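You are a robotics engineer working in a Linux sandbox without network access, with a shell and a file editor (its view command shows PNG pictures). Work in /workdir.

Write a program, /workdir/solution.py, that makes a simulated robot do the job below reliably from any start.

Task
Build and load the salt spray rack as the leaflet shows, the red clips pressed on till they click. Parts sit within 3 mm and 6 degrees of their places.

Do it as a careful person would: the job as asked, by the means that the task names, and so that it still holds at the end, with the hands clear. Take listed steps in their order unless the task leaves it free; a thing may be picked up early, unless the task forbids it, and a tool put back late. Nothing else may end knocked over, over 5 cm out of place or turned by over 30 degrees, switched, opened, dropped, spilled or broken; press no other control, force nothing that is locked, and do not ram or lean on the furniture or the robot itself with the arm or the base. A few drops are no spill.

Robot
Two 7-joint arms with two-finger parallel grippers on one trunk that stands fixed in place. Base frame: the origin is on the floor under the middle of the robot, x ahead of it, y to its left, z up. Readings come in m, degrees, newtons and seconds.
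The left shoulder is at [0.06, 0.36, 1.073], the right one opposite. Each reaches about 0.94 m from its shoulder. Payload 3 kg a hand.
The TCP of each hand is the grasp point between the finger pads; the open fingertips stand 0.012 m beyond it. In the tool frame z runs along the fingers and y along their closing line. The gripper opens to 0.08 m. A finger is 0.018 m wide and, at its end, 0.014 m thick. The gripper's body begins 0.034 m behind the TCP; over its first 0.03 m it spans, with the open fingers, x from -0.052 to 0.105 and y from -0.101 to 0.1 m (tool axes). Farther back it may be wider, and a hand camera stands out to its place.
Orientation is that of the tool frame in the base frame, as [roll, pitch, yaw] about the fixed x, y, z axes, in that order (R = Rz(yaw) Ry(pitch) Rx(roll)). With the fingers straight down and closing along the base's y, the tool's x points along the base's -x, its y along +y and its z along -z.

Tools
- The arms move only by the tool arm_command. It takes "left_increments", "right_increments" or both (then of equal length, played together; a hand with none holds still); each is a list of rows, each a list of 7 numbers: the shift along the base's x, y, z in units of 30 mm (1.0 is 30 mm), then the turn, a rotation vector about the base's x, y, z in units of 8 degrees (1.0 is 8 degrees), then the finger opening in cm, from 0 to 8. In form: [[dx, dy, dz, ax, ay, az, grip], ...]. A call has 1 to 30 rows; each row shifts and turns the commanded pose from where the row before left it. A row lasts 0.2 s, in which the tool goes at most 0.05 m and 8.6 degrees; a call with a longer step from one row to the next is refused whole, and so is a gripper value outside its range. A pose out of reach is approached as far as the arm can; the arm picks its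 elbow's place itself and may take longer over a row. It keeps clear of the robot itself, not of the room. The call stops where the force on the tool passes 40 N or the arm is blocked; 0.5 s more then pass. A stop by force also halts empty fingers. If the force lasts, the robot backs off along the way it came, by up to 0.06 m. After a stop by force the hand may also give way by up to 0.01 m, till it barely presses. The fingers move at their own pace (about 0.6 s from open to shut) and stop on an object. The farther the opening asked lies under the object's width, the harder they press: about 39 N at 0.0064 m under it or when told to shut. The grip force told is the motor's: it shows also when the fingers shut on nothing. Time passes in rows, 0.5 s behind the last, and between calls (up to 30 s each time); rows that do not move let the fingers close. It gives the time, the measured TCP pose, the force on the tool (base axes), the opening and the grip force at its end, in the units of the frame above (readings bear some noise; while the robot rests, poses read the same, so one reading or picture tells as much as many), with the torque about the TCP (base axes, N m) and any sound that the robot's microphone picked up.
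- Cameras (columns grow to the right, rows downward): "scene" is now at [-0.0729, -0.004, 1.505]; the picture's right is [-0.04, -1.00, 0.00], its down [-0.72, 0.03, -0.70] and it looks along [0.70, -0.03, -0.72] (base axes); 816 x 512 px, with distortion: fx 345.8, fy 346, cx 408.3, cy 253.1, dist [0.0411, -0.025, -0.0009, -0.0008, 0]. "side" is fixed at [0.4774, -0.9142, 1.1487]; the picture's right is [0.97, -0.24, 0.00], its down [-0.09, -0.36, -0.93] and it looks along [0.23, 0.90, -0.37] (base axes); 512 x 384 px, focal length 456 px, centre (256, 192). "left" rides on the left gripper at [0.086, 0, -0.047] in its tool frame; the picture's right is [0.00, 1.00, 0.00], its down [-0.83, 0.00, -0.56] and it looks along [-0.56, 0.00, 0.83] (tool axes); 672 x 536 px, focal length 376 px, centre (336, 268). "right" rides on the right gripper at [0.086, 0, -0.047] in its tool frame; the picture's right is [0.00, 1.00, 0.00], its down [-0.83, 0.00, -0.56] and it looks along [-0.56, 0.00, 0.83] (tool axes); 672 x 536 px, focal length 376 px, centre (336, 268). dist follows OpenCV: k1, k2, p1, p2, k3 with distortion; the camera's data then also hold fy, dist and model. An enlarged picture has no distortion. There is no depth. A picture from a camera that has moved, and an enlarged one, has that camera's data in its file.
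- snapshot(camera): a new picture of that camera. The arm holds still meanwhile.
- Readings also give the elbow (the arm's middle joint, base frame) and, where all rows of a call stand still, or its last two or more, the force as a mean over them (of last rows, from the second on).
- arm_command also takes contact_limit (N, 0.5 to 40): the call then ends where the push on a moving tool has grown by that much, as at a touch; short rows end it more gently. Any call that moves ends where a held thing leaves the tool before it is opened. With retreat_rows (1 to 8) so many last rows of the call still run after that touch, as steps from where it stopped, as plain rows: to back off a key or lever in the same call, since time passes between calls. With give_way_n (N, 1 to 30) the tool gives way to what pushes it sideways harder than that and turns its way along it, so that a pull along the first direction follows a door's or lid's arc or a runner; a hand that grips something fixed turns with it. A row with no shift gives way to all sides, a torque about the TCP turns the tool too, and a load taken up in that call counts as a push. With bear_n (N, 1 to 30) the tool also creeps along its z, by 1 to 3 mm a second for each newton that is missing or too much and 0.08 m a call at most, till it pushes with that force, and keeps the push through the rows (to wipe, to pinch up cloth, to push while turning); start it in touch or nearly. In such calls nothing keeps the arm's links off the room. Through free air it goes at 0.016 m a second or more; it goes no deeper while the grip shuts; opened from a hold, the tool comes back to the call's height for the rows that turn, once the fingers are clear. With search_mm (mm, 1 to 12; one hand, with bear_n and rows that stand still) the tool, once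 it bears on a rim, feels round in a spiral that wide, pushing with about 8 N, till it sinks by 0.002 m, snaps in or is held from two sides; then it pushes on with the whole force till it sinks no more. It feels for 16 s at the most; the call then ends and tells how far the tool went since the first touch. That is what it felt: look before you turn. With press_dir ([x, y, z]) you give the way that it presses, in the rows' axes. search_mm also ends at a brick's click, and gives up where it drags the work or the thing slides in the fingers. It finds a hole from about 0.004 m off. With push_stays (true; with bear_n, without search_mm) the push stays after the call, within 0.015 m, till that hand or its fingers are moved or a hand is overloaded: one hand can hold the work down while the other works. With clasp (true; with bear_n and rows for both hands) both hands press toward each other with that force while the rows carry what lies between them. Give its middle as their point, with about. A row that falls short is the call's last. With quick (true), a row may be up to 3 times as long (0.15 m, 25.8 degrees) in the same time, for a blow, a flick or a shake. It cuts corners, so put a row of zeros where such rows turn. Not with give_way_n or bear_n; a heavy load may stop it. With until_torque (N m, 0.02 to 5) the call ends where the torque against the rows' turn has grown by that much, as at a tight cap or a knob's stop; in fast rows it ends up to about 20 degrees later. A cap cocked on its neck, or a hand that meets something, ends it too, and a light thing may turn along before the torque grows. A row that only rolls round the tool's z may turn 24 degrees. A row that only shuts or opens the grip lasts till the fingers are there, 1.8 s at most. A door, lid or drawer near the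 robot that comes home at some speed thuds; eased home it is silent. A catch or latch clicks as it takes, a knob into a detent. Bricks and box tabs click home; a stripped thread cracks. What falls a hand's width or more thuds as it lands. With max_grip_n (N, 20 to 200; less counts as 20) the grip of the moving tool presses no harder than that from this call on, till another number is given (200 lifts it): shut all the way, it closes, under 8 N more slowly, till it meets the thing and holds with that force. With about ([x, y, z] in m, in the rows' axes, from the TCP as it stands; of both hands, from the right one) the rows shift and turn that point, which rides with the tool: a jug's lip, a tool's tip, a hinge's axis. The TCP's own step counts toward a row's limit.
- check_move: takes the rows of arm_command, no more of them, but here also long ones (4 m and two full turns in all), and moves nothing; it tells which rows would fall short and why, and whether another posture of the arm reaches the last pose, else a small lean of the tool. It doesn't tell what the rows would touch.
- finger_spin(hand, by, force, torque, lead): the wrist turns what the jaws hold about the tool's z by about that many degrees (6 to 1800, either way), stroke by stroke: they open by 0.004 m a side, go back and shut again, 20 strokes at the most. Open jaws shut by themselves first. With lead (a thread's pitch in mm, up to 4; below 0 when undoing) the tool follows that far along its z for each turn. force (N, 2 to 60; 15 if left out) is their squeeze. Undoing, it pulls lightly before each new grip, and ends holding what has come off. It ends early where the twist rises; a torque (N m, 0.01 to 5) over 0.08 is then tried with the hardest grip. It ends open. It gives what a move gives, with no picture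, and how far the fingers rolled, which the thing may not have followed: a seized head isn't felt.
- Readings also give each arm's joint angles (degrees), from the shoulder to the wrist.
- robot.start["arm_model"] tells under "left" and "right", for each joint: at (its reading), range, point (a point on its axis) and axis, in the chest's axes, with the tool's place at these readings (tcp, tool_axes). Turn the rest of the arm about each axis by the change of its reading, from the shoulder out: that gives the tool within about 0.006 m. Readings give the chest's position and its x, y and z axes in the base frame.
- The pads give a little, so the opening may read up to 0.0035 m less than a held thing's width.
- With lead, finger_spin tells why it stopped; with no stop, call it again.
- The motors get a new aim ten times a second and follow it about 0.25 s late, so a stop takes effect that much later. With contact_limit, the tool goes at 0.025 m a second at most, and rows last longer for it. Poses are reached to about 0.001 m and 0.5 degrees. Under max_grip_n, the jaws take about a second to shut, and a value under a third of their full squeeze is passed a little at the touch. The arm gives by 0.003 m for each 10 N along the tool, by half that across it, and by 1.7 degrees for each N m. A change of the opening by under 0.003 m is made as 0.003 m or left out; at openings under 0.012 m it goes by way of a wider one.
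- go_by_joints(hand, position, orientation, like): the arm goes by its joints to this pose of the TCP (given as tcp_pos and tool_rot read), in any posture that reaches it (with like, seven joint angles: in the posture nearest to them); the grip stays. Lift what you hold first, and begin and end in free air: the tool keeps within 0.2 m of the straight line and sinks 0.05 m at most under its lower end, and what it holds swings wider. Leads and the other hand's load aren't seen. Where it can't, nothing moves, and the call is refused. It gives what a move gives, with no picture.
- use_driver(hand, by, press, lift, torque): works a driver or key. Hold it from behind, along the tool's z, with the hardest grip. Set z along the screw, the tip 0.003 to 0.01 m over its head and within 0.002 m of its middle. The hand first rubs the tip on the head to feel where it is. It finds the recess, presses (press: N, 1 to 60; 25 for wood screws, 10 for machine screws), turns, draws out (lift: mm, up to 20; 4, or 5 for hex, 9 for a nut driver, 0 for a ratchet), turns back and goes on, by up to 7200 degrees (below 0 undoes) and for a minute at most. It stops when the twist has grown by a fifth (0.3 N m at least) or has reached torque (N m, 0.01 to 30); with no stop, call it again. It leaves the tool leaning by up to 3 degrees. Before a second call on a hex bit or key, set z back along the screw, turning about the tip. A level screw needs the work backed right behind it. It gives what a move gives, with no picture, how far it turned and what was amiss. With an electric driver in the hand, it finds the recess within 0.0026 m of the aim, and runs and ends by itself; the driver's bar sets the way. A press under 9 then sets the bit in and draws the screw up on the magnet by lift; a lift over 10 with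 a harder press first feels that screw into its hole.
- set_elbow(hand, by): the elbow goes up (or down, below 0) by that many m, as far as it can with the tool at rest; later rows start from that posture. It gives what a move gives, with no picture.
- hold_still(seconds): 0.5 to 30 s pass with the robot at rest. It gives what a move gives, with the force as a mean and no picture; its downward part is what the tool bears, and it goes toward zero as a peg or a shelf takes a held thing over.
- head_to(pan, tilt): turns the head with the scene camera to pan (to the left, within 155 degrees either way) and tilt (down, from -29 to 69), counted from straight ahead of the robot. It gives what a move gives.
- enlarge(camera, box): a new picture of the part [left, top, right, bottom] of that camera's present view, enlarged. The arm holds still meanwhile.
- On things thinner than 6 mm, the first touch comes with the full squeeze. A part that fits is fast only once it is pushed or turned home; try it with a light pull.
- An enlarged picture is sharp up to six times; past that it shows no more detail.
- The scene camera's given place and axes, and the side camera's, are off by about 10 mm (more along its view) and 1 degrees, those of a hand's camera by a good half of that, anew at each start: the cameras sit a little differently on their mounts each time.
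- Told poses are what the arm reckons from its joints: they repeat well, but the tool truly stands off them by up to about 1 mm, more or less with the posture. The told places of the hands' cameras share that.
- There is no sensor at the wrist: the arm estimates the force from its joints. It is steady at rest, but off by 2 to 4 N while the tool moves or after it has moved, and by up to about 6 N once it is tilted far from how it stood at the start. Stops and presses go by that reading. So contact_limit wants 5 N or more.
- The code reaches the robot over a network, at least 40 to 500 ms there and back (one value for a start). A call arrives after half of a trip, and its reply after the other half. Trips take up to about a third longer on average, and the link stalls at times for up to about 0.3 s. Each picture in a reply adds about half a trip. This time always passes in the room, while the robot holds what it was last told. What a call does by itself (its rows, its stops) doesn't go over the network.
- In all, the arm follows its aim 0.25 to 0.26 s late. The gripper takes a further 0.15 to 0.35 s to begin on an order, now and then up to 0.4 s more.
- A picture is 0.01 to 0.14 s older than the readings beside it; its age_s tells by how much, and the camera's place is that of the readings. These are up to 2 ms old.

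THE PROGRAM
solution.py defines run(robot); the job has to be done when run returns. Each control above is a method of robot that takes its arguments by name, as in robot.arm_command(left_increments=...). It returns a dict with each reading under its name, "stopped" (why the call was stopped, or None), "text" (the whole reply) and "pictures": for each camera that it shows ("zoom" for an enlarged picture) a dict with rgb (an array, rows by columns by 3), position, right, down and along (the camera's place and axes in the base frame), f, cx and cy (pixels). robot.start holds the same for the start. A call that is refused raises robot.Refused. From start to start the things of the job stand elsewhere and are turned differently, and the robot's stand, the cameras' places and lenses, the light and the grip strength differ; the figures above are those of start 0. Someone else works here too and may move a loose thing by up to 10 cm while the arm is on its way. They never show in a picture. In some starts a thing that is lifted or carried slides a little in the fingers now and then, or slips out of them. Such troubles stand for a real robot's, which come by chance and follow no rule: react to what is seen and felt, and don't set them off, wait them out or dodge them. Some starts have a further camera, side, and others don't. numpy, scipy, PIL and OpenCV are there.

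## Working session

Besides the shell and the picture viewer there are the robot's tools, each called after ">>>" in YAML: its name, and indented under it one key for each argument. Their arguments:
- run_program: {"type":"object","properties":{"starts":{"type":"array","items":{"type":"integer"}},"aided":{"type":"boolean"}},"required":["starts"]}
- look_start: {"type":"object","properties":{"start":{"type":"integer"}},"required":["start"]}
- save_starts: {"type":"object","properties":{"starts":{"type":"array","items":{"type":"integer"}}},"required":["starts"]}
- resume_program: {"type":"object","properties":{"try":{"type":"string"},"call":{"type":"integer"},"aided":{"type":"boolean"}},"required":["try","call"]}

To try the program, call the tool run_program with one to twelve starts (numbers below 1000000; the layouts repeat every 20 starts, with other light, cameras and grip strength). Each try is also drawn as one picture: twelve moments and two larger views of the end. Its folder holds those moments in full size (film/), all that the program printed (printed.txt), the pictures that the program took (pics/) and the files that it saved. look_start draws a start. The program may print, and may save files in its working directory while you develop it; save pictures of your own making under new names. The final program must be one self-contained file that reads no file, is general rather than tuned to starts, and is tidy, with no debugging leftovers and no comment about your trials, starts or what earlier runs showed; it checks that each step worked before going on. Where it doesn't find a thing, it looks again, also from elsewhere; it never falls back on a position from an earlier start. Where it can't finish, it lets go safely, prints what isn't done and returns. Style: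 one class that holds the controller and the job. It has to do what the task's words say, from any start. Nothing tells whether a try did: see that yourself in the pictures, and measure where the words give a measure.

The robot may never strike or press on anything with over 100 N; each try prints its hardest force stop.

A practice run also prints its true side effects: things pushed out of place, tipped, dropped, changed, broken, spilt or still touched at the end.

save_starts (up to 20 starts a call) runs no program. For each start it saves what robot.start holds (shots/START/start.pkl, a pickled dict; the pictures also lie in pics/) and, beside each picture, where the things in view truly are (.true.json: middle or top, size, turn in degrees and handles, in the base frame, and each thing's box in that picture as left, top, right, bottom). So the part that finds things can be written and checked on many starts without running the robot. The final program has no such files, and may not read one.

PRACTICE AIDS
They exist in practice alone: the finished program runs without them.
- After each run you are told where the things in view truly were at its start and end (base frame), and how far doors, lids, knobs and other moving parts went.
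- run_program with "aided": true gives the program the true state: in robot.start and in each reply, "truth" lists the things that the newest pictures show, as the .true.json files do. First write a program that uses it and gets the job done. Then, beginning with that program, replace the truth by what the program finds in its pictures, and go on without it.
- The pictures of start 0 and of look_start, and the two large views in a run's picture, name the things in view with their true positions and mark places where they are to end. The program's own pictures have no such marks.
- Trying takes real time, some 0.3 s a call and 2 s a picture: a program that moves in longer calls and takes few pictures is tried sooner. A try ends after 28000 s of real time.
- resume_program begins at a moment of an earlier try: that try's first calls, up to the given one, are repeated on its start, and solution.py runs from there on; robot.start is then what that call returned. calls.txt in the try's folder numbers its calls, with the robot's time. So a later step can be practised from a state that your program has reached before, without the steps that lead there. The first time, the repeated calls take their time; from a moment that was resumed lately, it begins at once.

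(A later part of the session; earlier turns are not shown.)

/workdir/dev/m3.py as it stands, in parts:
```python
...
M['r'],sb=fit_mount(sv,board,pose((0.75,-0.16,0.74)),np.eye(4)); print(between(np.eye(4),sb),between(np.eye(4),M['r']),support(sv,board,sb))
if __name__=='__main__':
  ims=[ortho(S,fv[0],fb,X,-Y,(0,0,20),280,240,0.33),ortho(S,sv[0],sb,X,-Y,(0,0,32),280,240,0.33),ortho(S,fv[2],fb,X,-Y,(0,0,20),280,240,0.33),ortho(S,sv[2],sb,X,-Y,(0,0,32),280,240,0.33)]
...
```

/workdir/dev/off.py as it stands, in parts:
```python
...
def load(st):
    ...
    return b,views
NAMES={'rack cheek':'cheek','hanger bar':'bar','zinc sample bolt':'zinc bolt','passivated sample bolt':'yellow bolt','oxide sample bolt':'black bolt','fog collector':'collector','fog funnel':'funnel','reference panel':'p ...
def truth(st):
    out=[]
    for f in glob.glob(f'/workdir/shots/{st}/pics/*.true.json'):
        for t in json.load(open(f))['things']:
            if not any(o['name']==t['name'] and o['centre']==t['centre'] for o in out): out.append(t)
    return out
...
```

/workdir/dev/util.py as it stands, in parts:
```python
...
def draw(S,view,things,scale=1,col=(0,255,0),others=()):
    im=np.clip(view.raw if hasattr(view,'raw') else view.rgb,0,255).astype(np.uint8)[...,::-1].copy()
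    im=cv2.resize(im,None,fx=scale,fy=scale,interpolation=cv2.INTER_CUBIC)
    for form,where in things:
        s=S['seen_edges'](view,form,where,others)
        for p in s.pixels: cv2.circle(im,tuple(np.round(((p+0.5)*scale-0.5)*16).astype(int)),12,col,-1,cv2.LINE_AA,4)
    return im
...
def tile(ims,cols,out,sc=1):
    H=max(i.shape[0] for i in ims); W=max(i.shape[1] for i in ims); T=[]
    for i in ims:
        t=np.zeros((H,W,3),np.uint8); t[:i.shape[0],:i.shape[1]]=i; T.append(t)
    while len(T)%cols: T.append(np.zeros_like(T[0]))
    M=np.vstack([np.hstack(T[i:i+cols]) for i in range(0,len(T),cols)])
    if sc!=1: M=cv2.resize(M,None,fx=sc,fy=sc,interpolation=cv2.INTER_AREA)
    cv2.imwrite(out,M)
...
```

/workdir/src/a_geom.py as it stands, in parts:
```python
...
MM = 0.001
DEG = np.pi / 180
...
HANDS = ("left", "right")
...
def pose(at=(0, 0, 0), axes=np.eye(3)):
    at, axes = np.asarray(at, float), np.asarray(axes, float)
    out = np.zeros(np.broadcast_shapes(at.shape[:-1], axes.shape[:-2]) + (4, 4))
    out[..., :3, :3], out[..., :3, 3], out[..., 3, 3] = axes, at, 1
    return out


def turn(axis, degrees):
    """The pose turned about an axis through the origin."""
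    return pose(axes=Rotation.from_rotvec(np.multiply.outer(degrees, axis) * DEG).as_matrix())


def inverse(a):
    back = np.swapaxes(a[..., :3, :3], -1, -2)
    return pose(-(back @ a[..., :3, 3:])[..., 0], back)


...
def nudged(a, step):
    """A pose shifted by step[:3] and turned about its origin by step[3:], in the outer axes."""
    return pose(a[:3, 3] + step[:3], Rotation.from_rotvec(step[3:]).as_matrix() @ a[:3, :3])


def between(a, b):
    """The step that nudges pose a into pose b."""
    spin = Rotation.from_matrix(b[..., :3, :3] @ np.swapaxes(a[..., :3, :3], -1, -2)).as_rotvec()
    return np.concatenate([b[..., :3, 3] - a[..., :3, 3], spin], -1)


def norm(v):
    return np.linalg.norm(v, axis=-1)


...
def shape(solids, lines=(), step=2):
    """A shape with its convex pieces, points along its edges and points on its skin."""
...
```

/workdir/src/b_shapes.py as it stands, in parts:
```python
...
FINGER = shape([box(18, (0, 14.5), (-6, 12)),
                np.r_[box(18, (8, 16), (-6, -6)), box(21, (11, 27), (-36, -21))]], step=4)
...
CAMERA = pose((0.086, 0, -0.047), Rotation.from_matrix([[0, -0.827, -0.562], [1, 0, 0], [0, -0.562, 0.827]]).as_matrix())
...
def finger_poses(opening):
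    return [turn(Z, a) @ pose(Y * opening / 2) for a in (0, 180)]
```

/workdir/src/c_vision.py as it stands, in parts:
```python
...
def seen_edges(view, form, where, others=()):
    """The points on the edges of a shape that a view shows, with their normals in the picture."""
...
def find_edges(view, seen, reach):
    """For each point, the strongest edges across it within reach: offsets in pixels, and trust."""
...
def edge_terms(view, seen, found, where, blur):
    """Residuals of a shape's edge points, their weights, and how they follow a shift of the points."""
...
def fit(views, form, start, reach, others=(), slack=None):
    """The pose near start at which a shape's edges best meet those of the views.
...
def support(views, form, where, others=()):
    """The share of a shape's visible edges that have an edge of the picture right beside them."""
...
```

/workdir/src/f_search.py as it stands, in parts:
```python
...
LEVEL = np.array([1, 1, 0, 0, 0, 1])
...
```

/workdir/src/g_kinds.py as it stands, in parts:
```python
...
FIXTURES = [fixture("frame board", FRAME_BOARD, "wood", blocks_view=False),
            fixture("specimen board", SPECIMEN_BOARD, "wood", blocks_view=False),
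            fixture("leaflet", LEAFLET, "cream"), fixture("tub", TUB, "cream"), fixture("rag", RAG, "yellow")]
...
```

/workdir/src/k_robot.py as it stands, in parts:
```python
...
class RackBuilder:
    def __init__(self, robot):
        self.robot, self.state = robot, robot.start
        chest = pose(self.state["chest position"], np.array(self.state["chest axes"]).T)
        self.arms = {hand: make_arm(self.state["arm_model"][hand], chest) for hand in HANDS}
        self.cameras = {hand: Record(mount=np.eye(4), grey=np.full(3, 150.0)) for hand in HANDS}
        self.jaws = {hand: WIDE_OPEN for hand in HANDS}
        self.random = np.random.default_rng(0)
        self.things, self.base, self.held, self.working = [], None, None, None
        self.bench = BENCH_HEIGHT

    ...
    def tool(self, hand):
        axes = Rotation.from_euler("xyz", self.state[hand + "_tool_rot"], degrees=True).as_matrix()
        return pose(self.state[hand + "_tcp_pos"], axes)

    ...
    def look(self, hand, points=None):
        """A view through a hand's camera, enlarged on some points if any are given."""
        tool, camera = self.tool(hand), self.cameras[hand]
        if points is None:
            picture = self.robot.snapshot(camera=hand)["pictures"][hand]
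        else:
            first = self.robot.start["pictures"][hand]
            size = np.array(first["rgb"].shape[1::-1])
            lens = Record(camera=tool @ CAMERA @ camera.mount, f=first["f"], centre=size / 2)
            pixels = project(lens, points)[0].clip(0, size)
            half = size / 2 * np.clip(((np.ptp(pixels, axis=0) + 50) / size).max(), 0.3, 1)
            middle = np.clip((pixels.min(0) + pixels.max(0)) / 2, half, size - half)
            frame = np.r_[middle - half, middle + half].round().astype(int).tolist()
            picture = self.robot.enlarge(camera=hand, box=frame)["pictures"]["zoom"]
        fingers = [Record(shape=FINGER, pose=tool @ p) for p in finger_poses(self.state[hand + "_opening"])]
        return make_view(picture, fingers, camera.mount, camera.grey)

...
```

View /workdir/tmp/a.png

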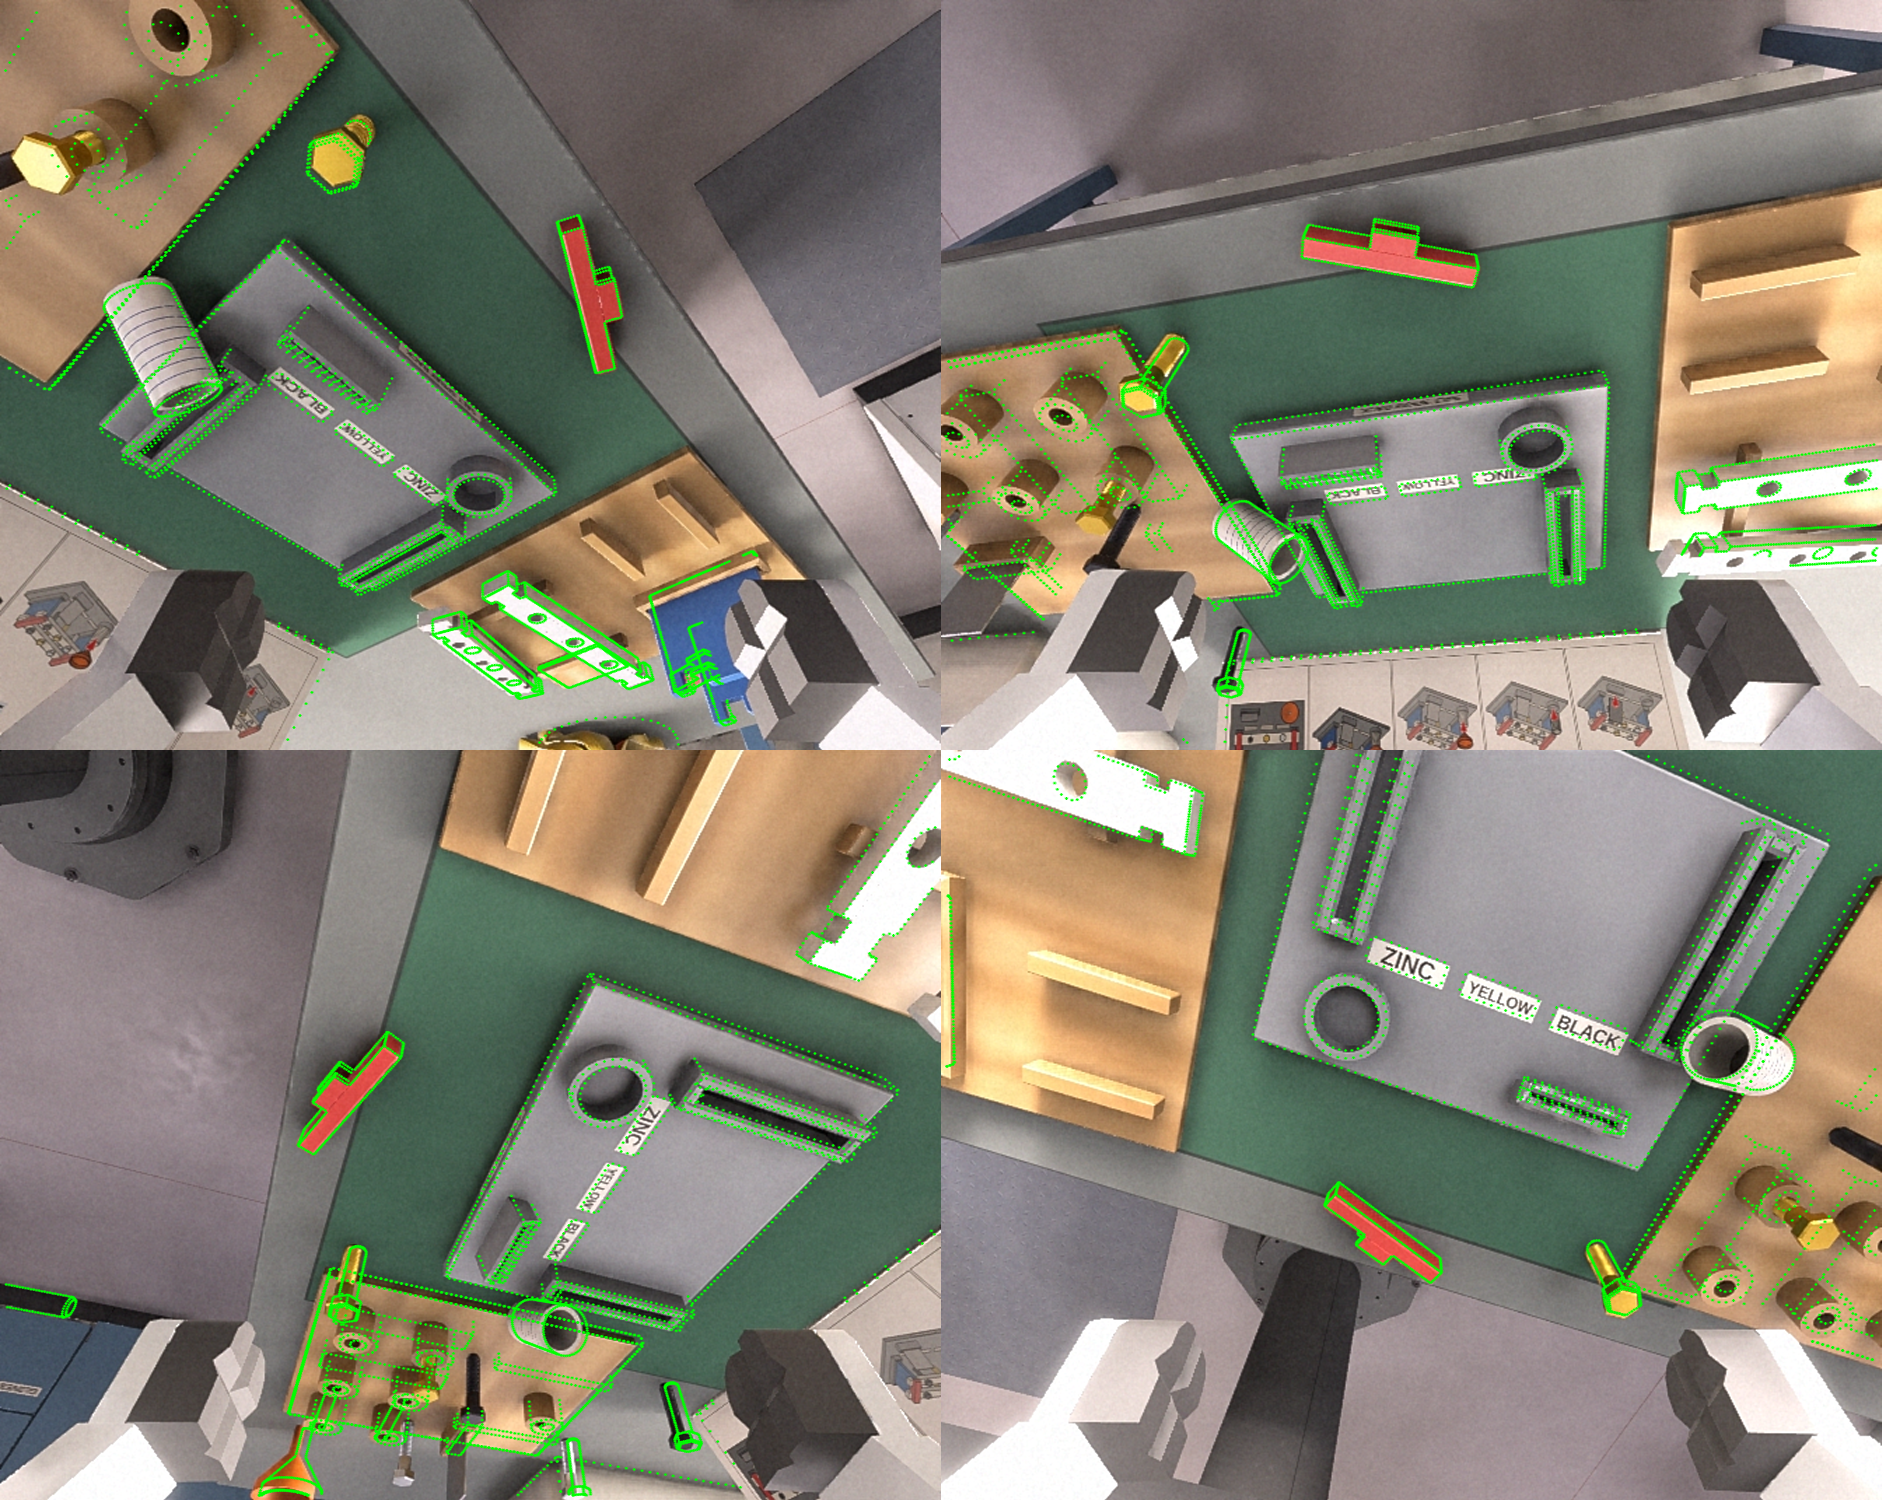

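```bash
cd /workdir/dev && cat > t11.py <<'EOF'
from off import *
def adjust(views, things, cams, vs=(0.7*MM,0.15*DEG), reaches=(6,4,2.5,1.5,1,1)):
    n=len(things); H=list(cams)
    for v in views:
        if not hasattr(v,'off'): v.off=np.eye(4)
    starts=[t.pose for t in things]
    N=6*(n+len(H)+len(views))
    hold=1/np.r_[[0.05,0.05,0.01,1e-4,1e-4,0.3]*n,([6*MM]*3+[0.7*DEG]*3)*len(H),([vs[0]]*3+[vs[1]]*3)*len(views)]**2
    for reach in MM*np.array(reaches):
        for v in views: v.camera=v.told@cams[v.hand].mount@v.off
        looks=[(j,i,seen_edges(v,t.shape,t.pose,[o for o in things if o is not t])) for j,v in enumerate(views) for i,t in enumerate(things) if norm(v.camera[:3,3]-t.pose[:3,3])<0.6]
        looks=[(j,i,s,find_edges(views[j],s,reach)) for j,i,s in looks if len(s.at)>5]
        for blur in reach*np.array([0.6,0.45,0.35,0.25]):
            M=np.diag(hold); r=hold*np.concatenate([between(t.pose,s) for t,s in zip(things,starts)]+[between(cams[h].mount,np.eye(4)) for h in H]+[between(v.off,np.eye(4)) for v in views])
            for j,i,s,f in looks:
                v=views[j]; w0=things[i].pose; v.camera=v.told@cams[v.hand].mount@v.off
                p,miss,w,pull=edge_terms(v,s,f,w0,blur); ax=v.told[:3,:3]
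                c=np.c_[-pull@ax,-np.cross(p-v.camera[:3,3],pull)@ax]
                J=np.c_[pull,np.cross(p-w0[:3,3],pull),c,c]; w=w*min(1,40/len(w))
                idx=(6*np.array([i,n+H.index(v.hand),n+len(H)+j])[:,None]+np.arange(6)).ravel()
                M[np.ix_(idx,idx)]+=J.T@(J*w[:,None]); r[idx]+=J.T@(miss*w)
            st=np.linalg.solve(M,r).reshape(-1,6)
            for t,d in zip(things,st): t.pose=nudged(t.pose,d)
            for h,d in zip(H,st[n:]): cams[h].mount=nudged(cams[h].mount,d)
            for v,d in zip(views,st[n+len(H):]): v.off=nudged(v.off,d)
    for v in views: v.camera=v.told@cams[v.hand].mount@v.off
if __name__=='__main__':
  for st in map(int,sys.argv[1:]):
    b,views=load(st); T=truth(st); things=[b.base]
    for nm,k in (('frame board',FIXTURES[0]),('specimen board',FIXTURES[1])):
        t=[t for t in T if t['name']==nm][0]
        things.append(Record(kind=k,shape=k.shape,pose=pose(t['centre'][:2]+[0.74])@turn(Z,t['yaw']+90)))
    p0=[t.pose for t in things]
    for t in things[1:]: t.pose=fit(views,t.shape,t.pose,6*MM,slack=LEVEL*0.03+1e-4)[0]
    print(st,'before',[round(support(views,t.shape,t.pose),2) for t in things],[np.round(between(np.eye(4),c.mount)/np.repeat([MM,DEG],3),1) for c in b.cameras.values()])
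    t0=time.process_time(); adjust(views,things,b.cameras)
    print('   after',[round(support(views,t.shape,t.pose),2) for t in things],[np.round(between(np.eye(4),c.mount)/np.repeat([MM,DEG],3),1) for c in b.cameras.values()],'%.1f s'%(time.process_time()-t0))
    print('   base',np.round(things[0].pose[:3,3],4),'boards vs truth',[np.round(between(p,t.pose)[:3]*1000,1) for p,t in zip(p0[1:],things[1:])])
    D=np.array([between(np.eye(4),v.off)/np.repeat([MM,DEG],3) for v in views]); print('   per view rms',np.round(np.sqrt((D**2).mean(0)),2),'max',np.round(np.abs(D).max(0),2))
EOF
export OMP_NUM_THREADS=1; python t11.py 5 0 12 13 7
```

```text
Traceback (most recent call last):
  File "/workdir/dev/t11.py", line 31, in <module>
    t=[t for t in T if t['name']==nm][0]
      ~~~~~~~~~~~~~~~~~~~~~~~~~~~~~~~^^^
IndexError: list index out of range
```

```bash
cd /workdir/dev && python - <<'EOF'
import re
s=open('t11.py').read()
s=s.replace("""        t=[t for t in T if t['name']==nm][0]
""","""        t=([t for t in T if t['name']==nm] or [dict(centre=[b.base.pose[0,3].round(2)-0.04,b.base.pose[1,3].round(2)-0.26,0],yaw=-90)])[0]
""")
open('t11.py','w').write(s)
EOF
export OMP_NUM_THREADS=1; python t11.py 5 0 13 2 16 6
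```

```text
5 before [np.float64(0.55), np.float64(0.46), np.float64(0.57)] [array([-2.4, -0.4,  8.9, -0.2, -0.6, -0.2]), array([-0.7,  1.4,  7. , -0. , -0.3,  0.1])]
   after [np.float64(0.71), np.float64(0.6), np.float64(0.78)] [array([-4.5,  0.1,  8.4, -0.3, -0.2, -0.9]), array([-1. ,  1.6,  6. , -0.1, -0.2, -0. ])] 1.0 s
   base [0.7401 0.0012 0.7395] boards vs truth [array([-0.9,  0.9, -0.5]), array([0.8, 0.9, 0.1])]
   per view rms [0.29 0.21 0.37 0.04 0.05 0.06] max [0.57 0.45 0.64 0.09 0.1  0.19]
0 before [np.float64(0.56), np.float64(0.39), np.float64(0.7)] [array([-2.3, -1.7,  1. ,  0.4, -0.8,  0. ]), array([-2.4, -2.1,  2.5,  0.1, -0.4,  0.5])]
   after [np.float64(0.73), np.float64(0.56), np.float64(0.82)] [array([-3.2, -1.9,  0.9,  0.3, -0.6, -0.1]), array([-2. , -2.8,  3.3,  0. , -0.5,  0.7])] 1.0 s
   base [ 0.7407 -0.0497  0.7381] boards vs truth [array([ 0. , -0.1, -2. ]), array([ 0.8,  0.2, -1.1])]
   per view rms [0.29 0.24 0.31 0.07 0.08 0.08] max [0.54 0.45 0.62 0.15 0.16 0.14]
13 before [np.float64(0.52), np.float64(0.41), np.float64(0.51)] [array([  0.1, -13.2,   2.5,  -0.1,  -0.1,   0.3]), array([ -0.7,   0.7, -12.2,  -0.1,   0.9,  -0.6])]
   after [np.float64(0.74), np.float64(0.66), np.float64(0.8)] [array([  1.2, -14.4,   3.9,  -0.3,  -0.3,   0.5]), array([ 2.5, -1.5, -8.9, -0.2,  0.4,  0.3])] 1.0 s
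   base [ 0.7409 -0.0498  0.7378] boards vs truth [array([ 1.3,  0.1, -1.8]), array([ 0.9, -0.1, -2. ])]
   per view rms [0.19 0.24 0.29 0.08 0.08 0.08] max [0.37 0.53 0.72 0.21 0.19 0.14]
2 before [np.float64(0.54), np.float64(0.51), np.float64(0.71)] [array([-2.8,  2.7,  7.7, -0. , -0.2,  0.3]), array([-1.8,  0.1, -3.8,  0.3, -0.3,  0.3])]
   after [np.float64(0.72), np.float64(0.59), np.float64(0.86)] [array([-3.3,  0.5,  9.8, -0.2, -0. ,  0.4]), array([-1.3, -1.1, -2.6,  0.2, -0.4,  0.3])] 1.1 s
   base [ 0.7902 -0.0497  0.7371] boards vs truth [array([ 0.4,  0.5, -2.5]), array([-0.3,  0. , -2.3])]
   per view rms [0.28 0.29 0.26 0.06 0.06 0.04] max [0.51 0.62 0.56 0.12 0.12 0.1 ]
16 before [np.float64(0.67), np.float64(0.62), np.float64(0.71)] [array([-6.1,  1.3,  3.7, -0.2, -0.4,  0. ]), array([-0.1,  3.1, -0.2,  0.4,  0.4,  0.1])]
   after [np.float64(0.74), np.float64(0.68), np.float64(0.79)] [array([-6.7,  1. ,  4. , -0.3, -0.3,  0. ]), array([ 0.5,  3.6, -1.4,  0.4,  0.2,  0.2])] 1.0 s
   base [ 0.7908 -0.0497  0.7395] boards vs truth [array([-0.2,  0.9, -0.2]), array([ 1. , -0.2, -0.1])]
   per view rms [0.21 0.21 0.32 0.03 0.04 0.04] max [0.52 0.49 0.59 0.07 0.1  0.09]
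6 before [np.float64(0.61), np.float64(0.58), np.float64(0.67)] [array([ 2.1,  1.2, 12.4, -0. ,  0.5,  0.1]), array([ 1.4,  2.4,  4.2,  0.3, -0.3, -0.4])]
   after [np.float64(0.74), np.float64(0.65), np.float64(0.79)] [array([ 1.8,  1.4, 11.6, -0.1,  0.5,  0.1]), array([ 1.4,  2.5,  3.7,  0.3, -0.3, -0.4])] 1.0 s
   base [0.7905 0.     0.7391] boards vs truth [array([ 0.7,  0.4, -0.6]), array([ 0.3, -0.3, -0.4])]
   per view rms [0.31 0.29 0.24 0.02 0.03 0.02] max [0.67 0.73 0.41 0.04 0.08 0.04]
```

```bash
cd /workdir/dev && cat > t12.py <<'EOF'
from off import *
ims=[]
for st,k in ((0,0),(5,1),(7,0),(9,1)):
    b,views=load(st); vs=views[8*k:8*k+8]
    # mean edge power over the views
    P=np.mean([np.minimum(np.sqrt(norm(v.slant))/0.04,1) for v in vs],0)
    v=vs[1]; im=draw(S,v,[(FINGER,f.pose) for f in v.fingers],1) if 0 else v.raw[...,::-1]
    fs=v.fingers; v.fingers=[]
    a=draw(S,v,[(FINGER,f.pose) for f in fs],4)[1500:,:1000]
    ims+= [a,cv2.resize(np.dstack([P*255]*3).astype(np.uint8)[375:,:250],None,fx=4,fy=4,interpolation=cv2.INTER_CUBIC)]
tile(ims[:6],2,'../tmp/a.png',0.8)
EOF
python t12.py
```

```text
(no output)
```

View /workdir/tmp/a.png

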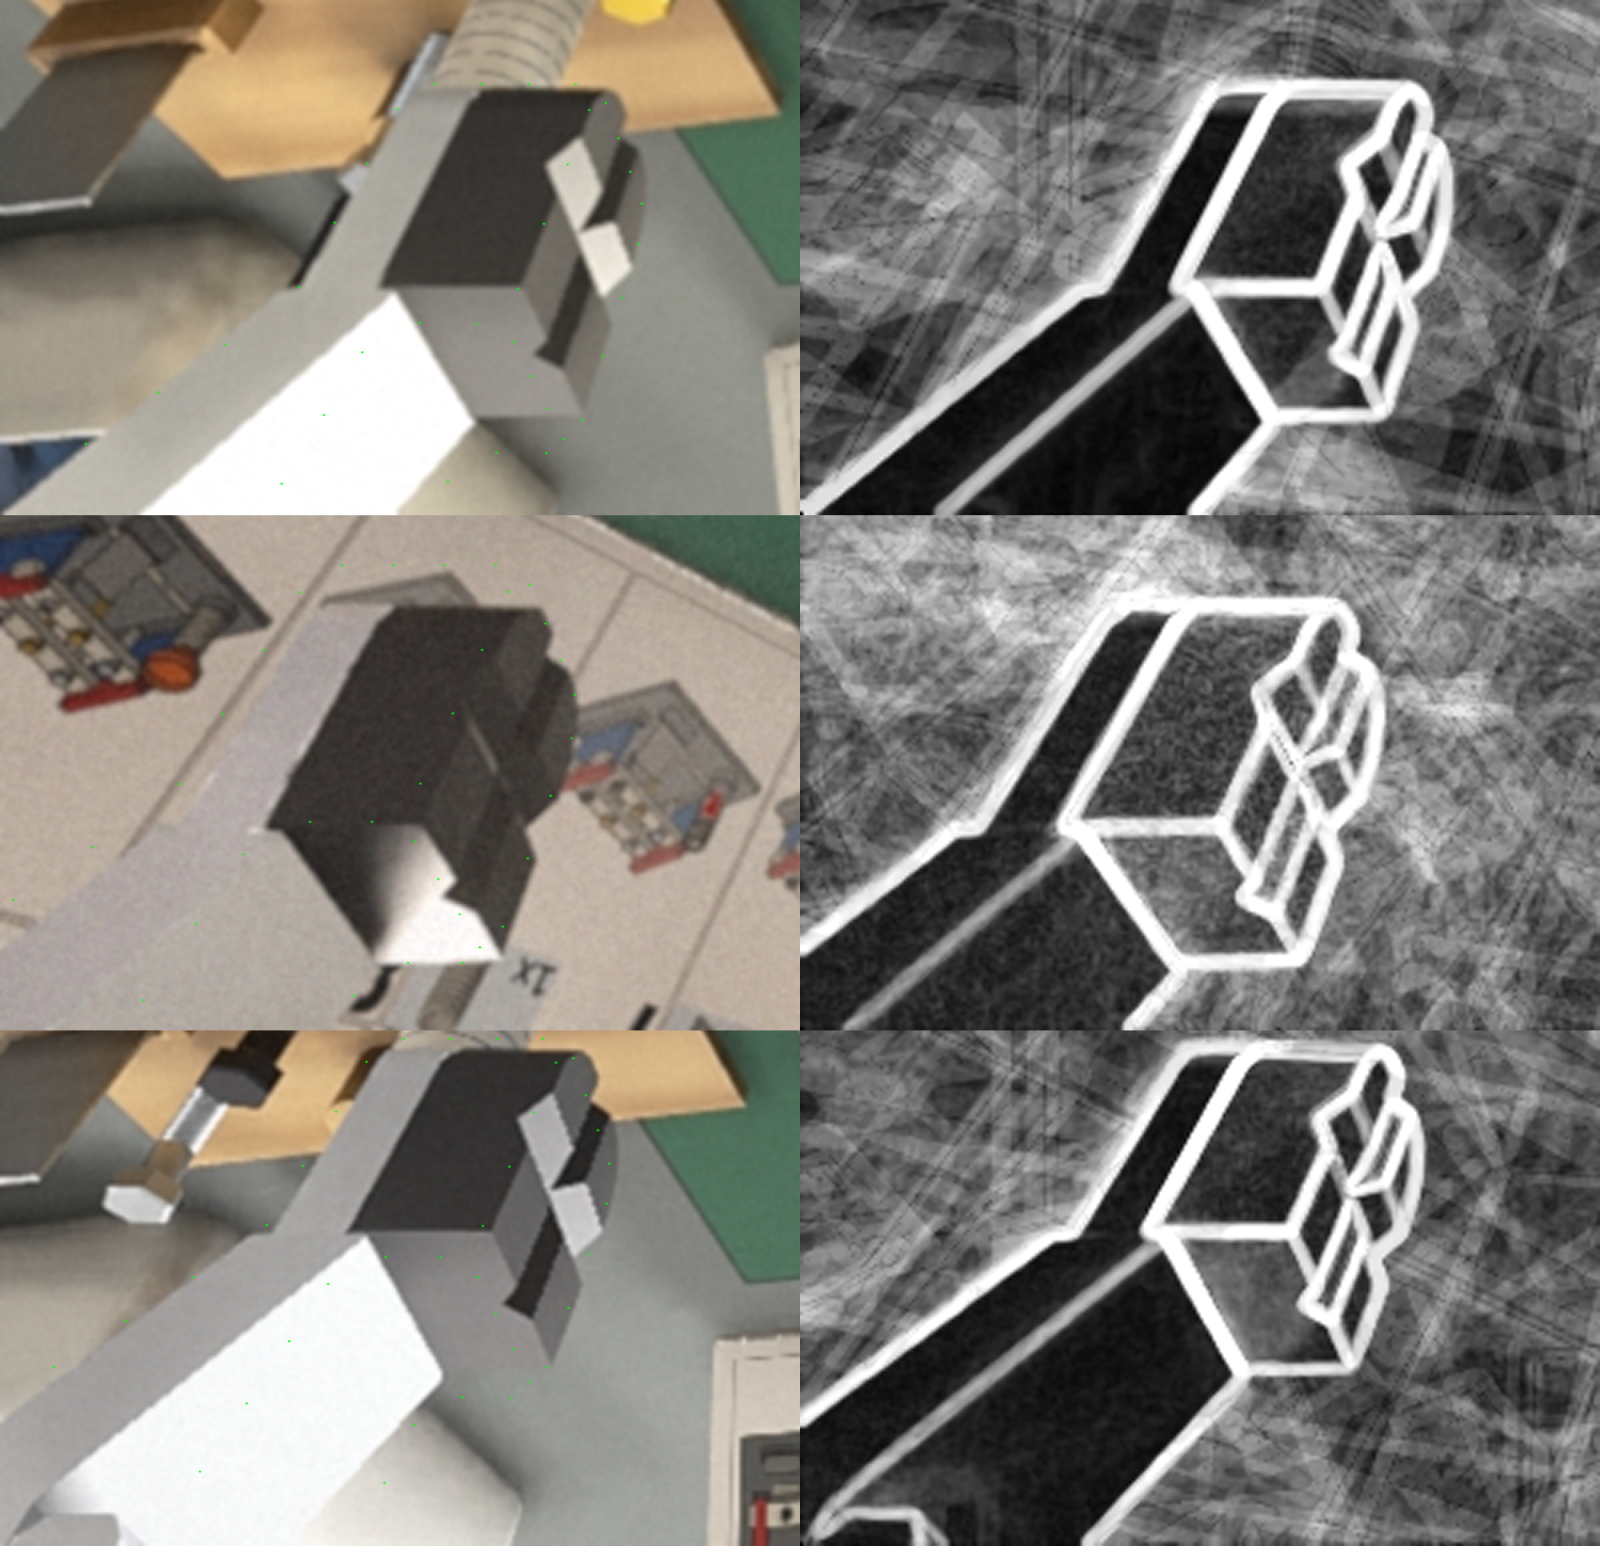

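```bash
cd /workdir/dev && cat > t13.py <<'EOF'
from off import *
from t11 import adjust
out=[]
for st in range(20):
    b,views=load(st); T=truth(st); things=[b.base]
    for nm,k in (('frame board',FIXTURES[0]),('specimen board',FIXTURES[1])):
        t=([t for t in T if t['name']==nm] or [None])[0]
        if t is None:
            if k is FIXTURES[0]: continue
            t=dict(centre=[b.base.pose[0,3].round(2)-0.04,b.base.pose[1,3].round(2)-0.26,0],yaw=-90)
        things.append(Record(kind=k,shape=k.shape,pose=pose(t['centre'][:2]+[0.74])@turn(Z,t['yaw']+90)))
    for t in things[1:]: t.pose=fit(views,t.shape,t.pose,6*MM,slack=LEVEL*0.03+1e-4)[0]
    adjust(views,things,b.cameras)
    for k,h in enumerate(HANDS):
        vs=views[8*k:8*k+8]
        tool=vs[0].fingers[0].pose@inverse(finger_poses(0.08)[0])
        rel=between(CAMERA,inverse(tool)@vs[0].told)
        out.append(dict(slant=np.mean([v.slant for v in vs],0)[330:].astype(np.float32),mount=b.cameras[h].mount,f=vs[0].f,centre=vs[0].centre,rel=rel))
        print(st,h,np.round(rel*1000,2),vs[0].f,vs[0].centre,vs[0].size,np.round(things[0].pose[2,3],4))
pickle.dump(out,open('../tmp/pads.pkl','wb'))
D=np.array([between(np.eye(4),o['mount'])/np.repeat([MM,DEG],3) for o in out]); print(D.mean(0),D.std(0))
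EOF
export OMP_NUM_THREADS=1; python t13.py | tail -22
```

```text
9 right [ 0.1  -0.98 -0.52 -0.21  0.04 -0.11] 376.1 [335.5 267.5] [672 536] 0.7396
10 left [ 0.53  0.03 -0.37  1.83  0.68 -1.43] 376.1 [335.5 267.5] [672 536] 0.7388
10 right [ 0.71 -0.14 -0.95 -0.11 -1.19 -2.54] 376.1 [335.5 267.5] [672 536] 0.7388
11 left [ 0.1   0.39 -0.65 -0.25 -1.24  1.23] 376.1 [335.5 267.5] [672 536] 0.7389
11 right [ 0.62  0.47  0.01 -0.55 -0.71  1.28] 376.1 [335.5 267.5] [672 536] 0.7389
12 left [ 0.14  0.41 -0.68  0.62 -1.07  0.61] 376.1 [335.5 267.5] [672 536] 0.7418
12 right [ 0.6   0.6  -0.64 -0.31 -1.57  0.22] 376.1 [335.5 267.5] [672 536] 0.7418
13 left [-0.43 -0.31 -0.46 -0.1  -1.51 -0.08] 376.1 [335.5 267.5] [672 536] 0.7378
13 right [-0.81 -0.79 -0.25 -0.25 -0.08 -0.6 ] 376.1 [335.5 267.5] [672 536] 0.7378
14 left [ 0.26 -0.21 -0.82  0.81  1.23 -0.25] 376.1 [335.5 267.5] [672 536] 0.7388
14 right [ 0.48  0.1  -0.54  0.42  0.35 -0.25] 376.1 [335.5 267.5] [672 536] 0.7388
15 left [-0.48  0.44 -0.42 -0.6  -0.42 -0.02] 376.1 [335.5 267.5] [672 536] 0.7404
15 right [-0.89  0.03 -0.65  0.3  -0.18  0.97] 376.1 [335.5 267.5] [672 536] 0.7404
16 left [-0.29  0.14 -0.62 -0.22 -1.72 -0.82] 376.1 [335.5 267.5] [672 536] 0.7395
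16 right [-1.19  0.17 -0.54 -1.42  0.9  -0.6 ] 376.1 [335.5 267.5] [672 536] 0.7395
17 left [-0.76 -0.45 -0.59 -0.4  -0.38 -0.69] 376.1 [335.5 267.5] [672 536] 0.7385
17 right [-0.59 -0.91 -0.93 -1.46  1.17 -0.81] 376.1 [335.5 267.5] [672 536] 0.7385
18 left [-0.71 -0.27 -0.75 -0.72 -0.49  1.72] 376.1 [335.5 267.5] [672 536] 0.7387
18 right [-0.47 -0.66 -0.46 -1.93  1.03  1.08] 376.1 [335.5 267.5] [672 536] 0.7387
19 left [-0.66 -0.12 -0.92 -0.22 -0.38 -1.69] 376.1 [335.5 267.5] [672 536] 0.7383
19 right [-0.88 -0.79 -0.14 -0.98 -0.81 -0.48] 376.1 [335.5 267.5] [672 536] 0.7383
[-0.53790883  0.30534542  1.96067115  0.05157565 -0.06161774  0.08400626] [3.28459916 3.37505001 6.34034349 0.33654759 0.31945771 0.38642246]
```

```bash
cd /workdir/dev && cat > t14.py <<'EOF'
from off import *
R=[]
for st in range(20):
    d=pickle.load(open(f'/workdir/shots/{st}/start.pkl','rb'))
    for h in HANDS:
        p=d['pictures'][h]; tool=pose(d[h+'_tcp_pos'],Rotation.from_euler('xyz',d[h+'_tool_rot'],degrees=True).as_matrix())
        told=pose(p['position'],Rotation.from_matrix(np.array([p['right'],p['down'],p['along']]).T).as_matrix())
        R.append(between(CAMERA,inverse(tool)@told)/np.repeat([MM,DEG],3))
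R=np.array(R); print(R.mean(0).round(3),R.std(0).round(3))
C=nudged(CAMERA,R.mean(0)*np.repeat([MM,DEG],3)); print(C.round(5), Rotation.from_matrix((C@inverse(turn(Z,90)))[:3,:3]).as_rotvec()/DEG)
out=pickle.load(open('../tmp/pads.pkl','rb'))
def mk(o):
    sl=np.zeros((536,672,2),np.float32); sl[330:]=o['slant']
    return Record(slant=sl,faint=0.015,told=C,camera=C@o['mount'],f=o['f'],centre=o['centre'],size=np.array([672,536]),fingers=[])
V=[mk(o) for o in out]
def pads(w,t,z0,z1,c,y0=0):
    return shape([[(x,s*(40+y),z) for x,z in ((-w,z0),(w,z0),(w,z1-c),(w-c,z1),(c-w,z1),(-w,z1-c)) for y in (y0,t)] for s in (-1,1)],step=1)
form=pads(9,10.5,-6,12,1.7)
W=[]
for v in V:
    w,s=fit([v],form,np.eye(4),5*MM,slack=[4*MM]*3+[0.002]*3); W.append(np.r_[between(np.eye(4),w)[:3]*1000,s])
W=np.array(W); print(W.round(1)[:12]); print(np.median(W,0),W.std(0))
ims=[]
for v,w in list(zip(V,W))[:6]:
    v.raw=np.dstack([np.minimum(np.sqrt(norm(v.slant))/0.12,1)*255]*3)
    im=draw(S,v,[(form,pose(w[:3]/1000))],4,(0,0,255)); ims.append(im[1500:,400:1000])
tile(ims,3,'../tmp/a.png')
EOF
python t14.py
```

```text
[-0.179  0.007 -0.554 -0.01  -0.014  0.006] [0.486 0.542 0.218 0.053 0.043 0.056]
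[[-1.0000e-04 -8.2696e-01 -5.6227e-01  8.5820e-02]
 [ 1.0000e+00 -1.8000e-04  8.0000e-05  1.0000e-05]
 [-1.7000e-04 -5.6227e-01  8.2696e-01 -4.7550e-02]
 [ 0.0000e+00  0.0000e+00  0.0000e+00  1.0000e+00]] [-7.73432804e-03 -3.42125923e+01  8.67371916e-03]
[[-1.8 -0.5  2.4  0.5]
 [-1.9  0.6  2.3  0.6]
 [ 0.1  0.1  0.9  0.5]
 [-2.5  0.8  2.2  0.6]
 [-1.8  0.4  3.3  0.5]
 [-1.8  0.9  3.   0.6]
 [-1.   0.9  2.2  0.5]
 [-2.6  1.3  2.8  0.7]
 [-2.6  1.3  1.8  0.6]
 [-1.9  0.8  1.2  0.6]
 [-0.8 -0.4  0.2  0.5]
 [-1.5  0.   0.2  0.5]]
[-1.2521362   0.07153088  1.07961332  0.56375839] [0.76306165 0.53186524 1.24088101 0.06690146]
```

View /workdir/tmp/a.png

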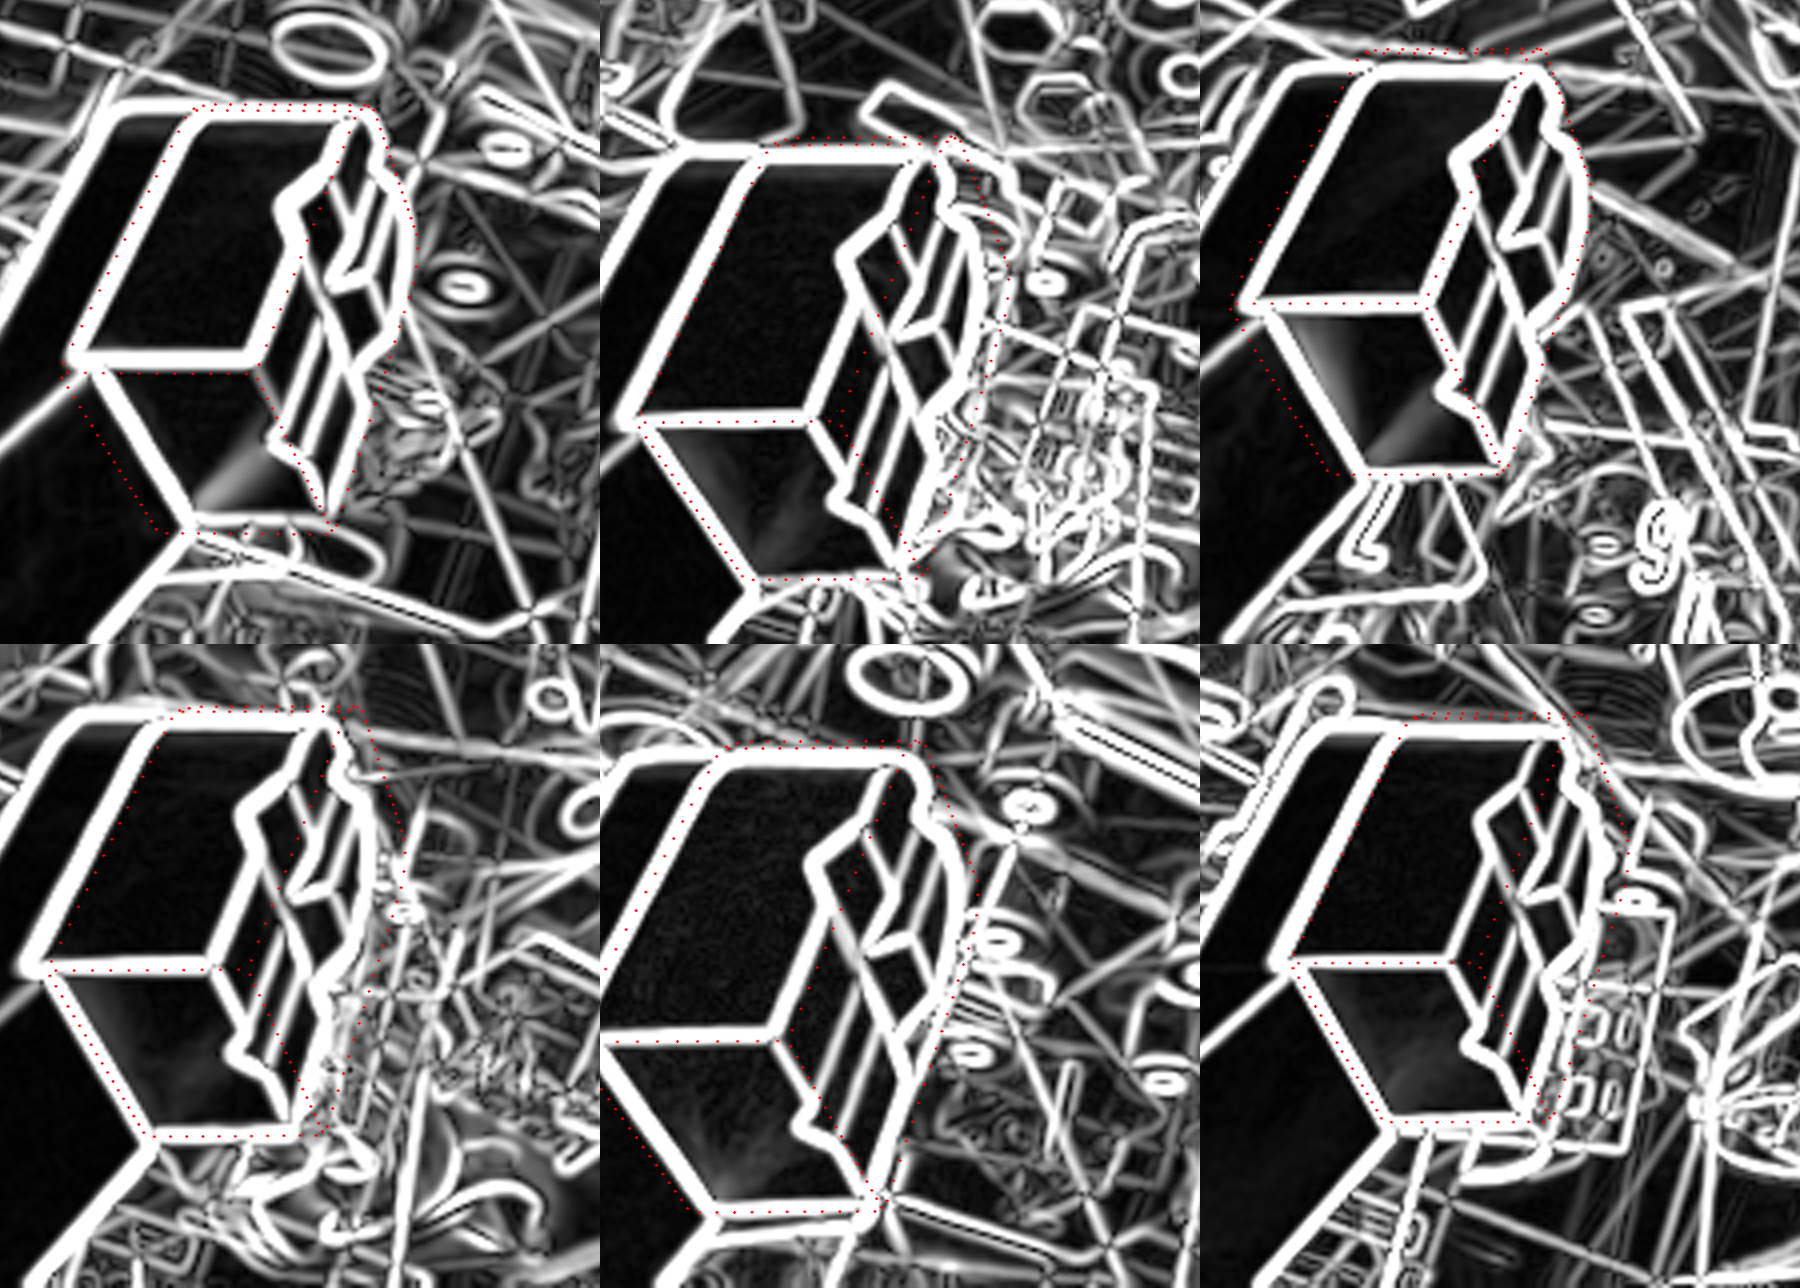

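```bash
cd /workdir/dev && cat > t15.py <<'EOF'
from off import *
for st in (13,19):
    b,views=load(st); d=pickle.load(open(f'/workdir/shots/{st}/start.pkl','rb'))
    for k,h in enumerate(HANDS):
        p=d['pictures'][h]; tool=pose(d[h+'_tcp_pos'],Rotation.from_euler('xyz',d[h+'_tool_rot'],degrees=True).as_matrix())
        told=pose(p['position'],Rotation.from_matrix(np.array([p['right'],p['down'],p['along']]).T).as_matrix())
        print('start',(between(CAMERA,inverse(tool)@told)/np.repeat([MM,DEG],3)).round(2))
        for v in views[8*k:8*k+8]:
            tool=v.fingers[0].pose@inverse(finger_poses(0.08)[0])
            print('     ',(between(CAMERA,inverse(tool)@v.told)/np.repeat([MM,DEG],3)).round(2), 'world',((v.told[:3,3]-(tool@CAMERA)[:3,3])*1000).round(2), (tool[:3,3]-v.fingers[1].pose[:3,3]).round(3))
print({k:v for k,v in p.items() if k!='rgb'})
EOF
python t15.py
```

```text
start [-0.78  0.05 -0.75 -0.02  0.03 -0.02]
      [-0.43 -0.31 -0.46 -0.01 -0.09 -0.  ] world [0.51 0.11 0.47] [-0.03   0.026  0.   ]
      [-0.57  0.11 -0.51 -0.06 -0.02 -0.03] world [0.56 0.01 0.54] [0.008 0.039 0.   ]
      [-0.22  0.2  -0.67  0.02  0.02 -0.04] world [ 0.25 -0.12  0.67] [0.038 0.013 0.   ]
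      [ 0.05 -0.09 -0.25  0.06  0.02 -0.02] world [-0.04  0.08  0.26] [ 0.013 -0.038  0.   ]
      [ 0.02 -0.14 -0.32  0.03 -0.1  -0.  ] world [-0.07 -0.01  0.34] [-0.012 -0.032 -0.02 ]
      [-0.11 -0.12 -0.58 -0.   -0.06  0.02] world [-0.25  0.06  0.55] [ 0.01  -0.039  0.   ]
      [-0.12  0.33 -0.52 -0.05  0.03 -0.01] world [0.31 0.16 0.52] [ 0.028  0.028 -0.   ]
      [-0.42 -0.1  -0.76 -0.03 -0.04 -0.02] world [0.35 0.2  0.78] [-0.028  0.028  0.   ]
start [ 0.12 -1.   -0.55 -0.    0.04  0.06]
      [-0.81 -0.79 -0.25 -0.01 -0.   -0.03] world [ 0.01 -1.13  0.27] [ 0.028  0.028 -0.   ]
      [ 0.09 -0.54 -0.64 -0.08  0.03  0.01] world [ 0.03 -0.55  0.64] [-0.011  0.039  0.   ]
      [ 0.74  0.23 -0.63 -0.02 -0.09  0.08] world [-0.28 -0.78  0.56] [-0.038 -0.007 -0.012]
      [-0.69  0.57 -0.47  0.07  0.01  0.08] world [-0.61 -0.72  0.38] [ 0.012 -0.038  0.008]
      [-0.87  0.46 -0.25  0.   -0.03  0.09] world [-0.65 -0.74  0.26] [ 0.015 -0.031  0.02 ]
      [-0.21  0.61 -0.72  0.03 -0.02 -0.06] world [-0.45 -0.42  0.75] [-0.005 -0.039  0.008]
      [ 0.59  0.29 -0.4   0.02 -0.06  0.  ] world [-0.39 -0.55  0.38] [-0.039  0.007  0.   ]
      [-0.08 -0.89 -0.42 -0.01 -0.02  0.02] world [-0.08 -0.89  0.42] [ 0.007  0.039 -0.   ]
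start [-0.38  0.05 -0.55 -0.02 -0.03 -0.06]
      [-0.66 -0.12 -0.92 -0.01 -0.02 -0.1 ] world [0.71 0.33 0.82] [-0.031  0.022  0.012]
      [-0.55  0.16 -0.61 -0.03 -0.04 -0.11] world [0.56 0.05 0.62] [ 0.008  0.039 -0.   ]
      [-0.09  0.23 -0.77 -0.02  0.03 -0.08] world [0.23 0.01 0.78] [0.038 0.013 0.   ]
      [ 0.33 -0.26 -0.63  0.06  0.01 -0.12] world [0.1  0.31 0.69] [ 0.013 -0.038  0.   ]
      [ 0.3  -0.49 -0.41  0.03 -0.03 -0.05] world [0.24 0.11 0.65] [-0.012 -0.032 -0.02 ]
      [ 0.12  0.49 -1.06  0.06  0.04  0.01] world [-0.07 -0.32  1.13] [ 0.011 -0.038  0.007]
      [-0.3   0.38 -0.97 -0.01  0.03 -0.03] world [ 0.44 -0.16  0.98] [0.039 0.01  0.   ]
      [-0.14  0.07 -0.97  0.03 -0.02 -0.01] world [0.13 0.04 0.98] [ 0.01   0.039 -0.   ]
start [-0.12 -0.93 -0.65 -0.01 -0.06 -0.05]
      [-0.88 -0.79 -0.14 -0.06 -0.05 -0.03] world [ 0.06 -1.18  0.17] [ 0.028  0.028 -0.   ]
      [ 0.2  -0.56 -0.34  0.05  0.02  0.03] world [-0.06 -0.59  0.33] [-0.01   0.039  0.   ]
      [ 0.65  0.33 -0.26  0.06 -0.05 -0.01] world [-0.28 -0.7   0.18] [-0.038 -0.007 -0.012]
      [-0.45  1.07 -0.52  0.04  0.03 -0.  ] world [-0.33 -1.2   0.27] [ 0.011 -0.039 -0.   ]
      [-0.53  0.31 -0.5  -0.05  0.02  0.  ] world [-0.5  -0.46  0.4 ] [ 0.015 -0.036  0.008]
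      [ 0.82  0.42 -0.57  0.07 -0.01 -0.06] world [-0.11 -0.93  0.54] [-0.037 -0.014 -0.   ]
      [ 0.34 -1.09 -0.43 -0.04 -0.02 -0.17] world [ 0.04 -1.14  0.43] [-0.014  0.038 -0.   ]
      [-0.74 -1.09 -0.65 -0.04 -0.06 -0.09] world [-0.14 -1.3   0.67] [0.025 0.031 0.   ]
{'position': array([ 0.5169, -0.1928,  1.0788]), 'right': array([-0.0026,  1.    , -0.0016]), 'down': array([0.8275, 0.0031, 0.5615]), 'along': array([ 5.615e-01,  1.000e-04, -8.275e-01]), 'f': 376.1, 'cx': 336.0, 'cy': 268.0, 'age_s': 0.044}
```

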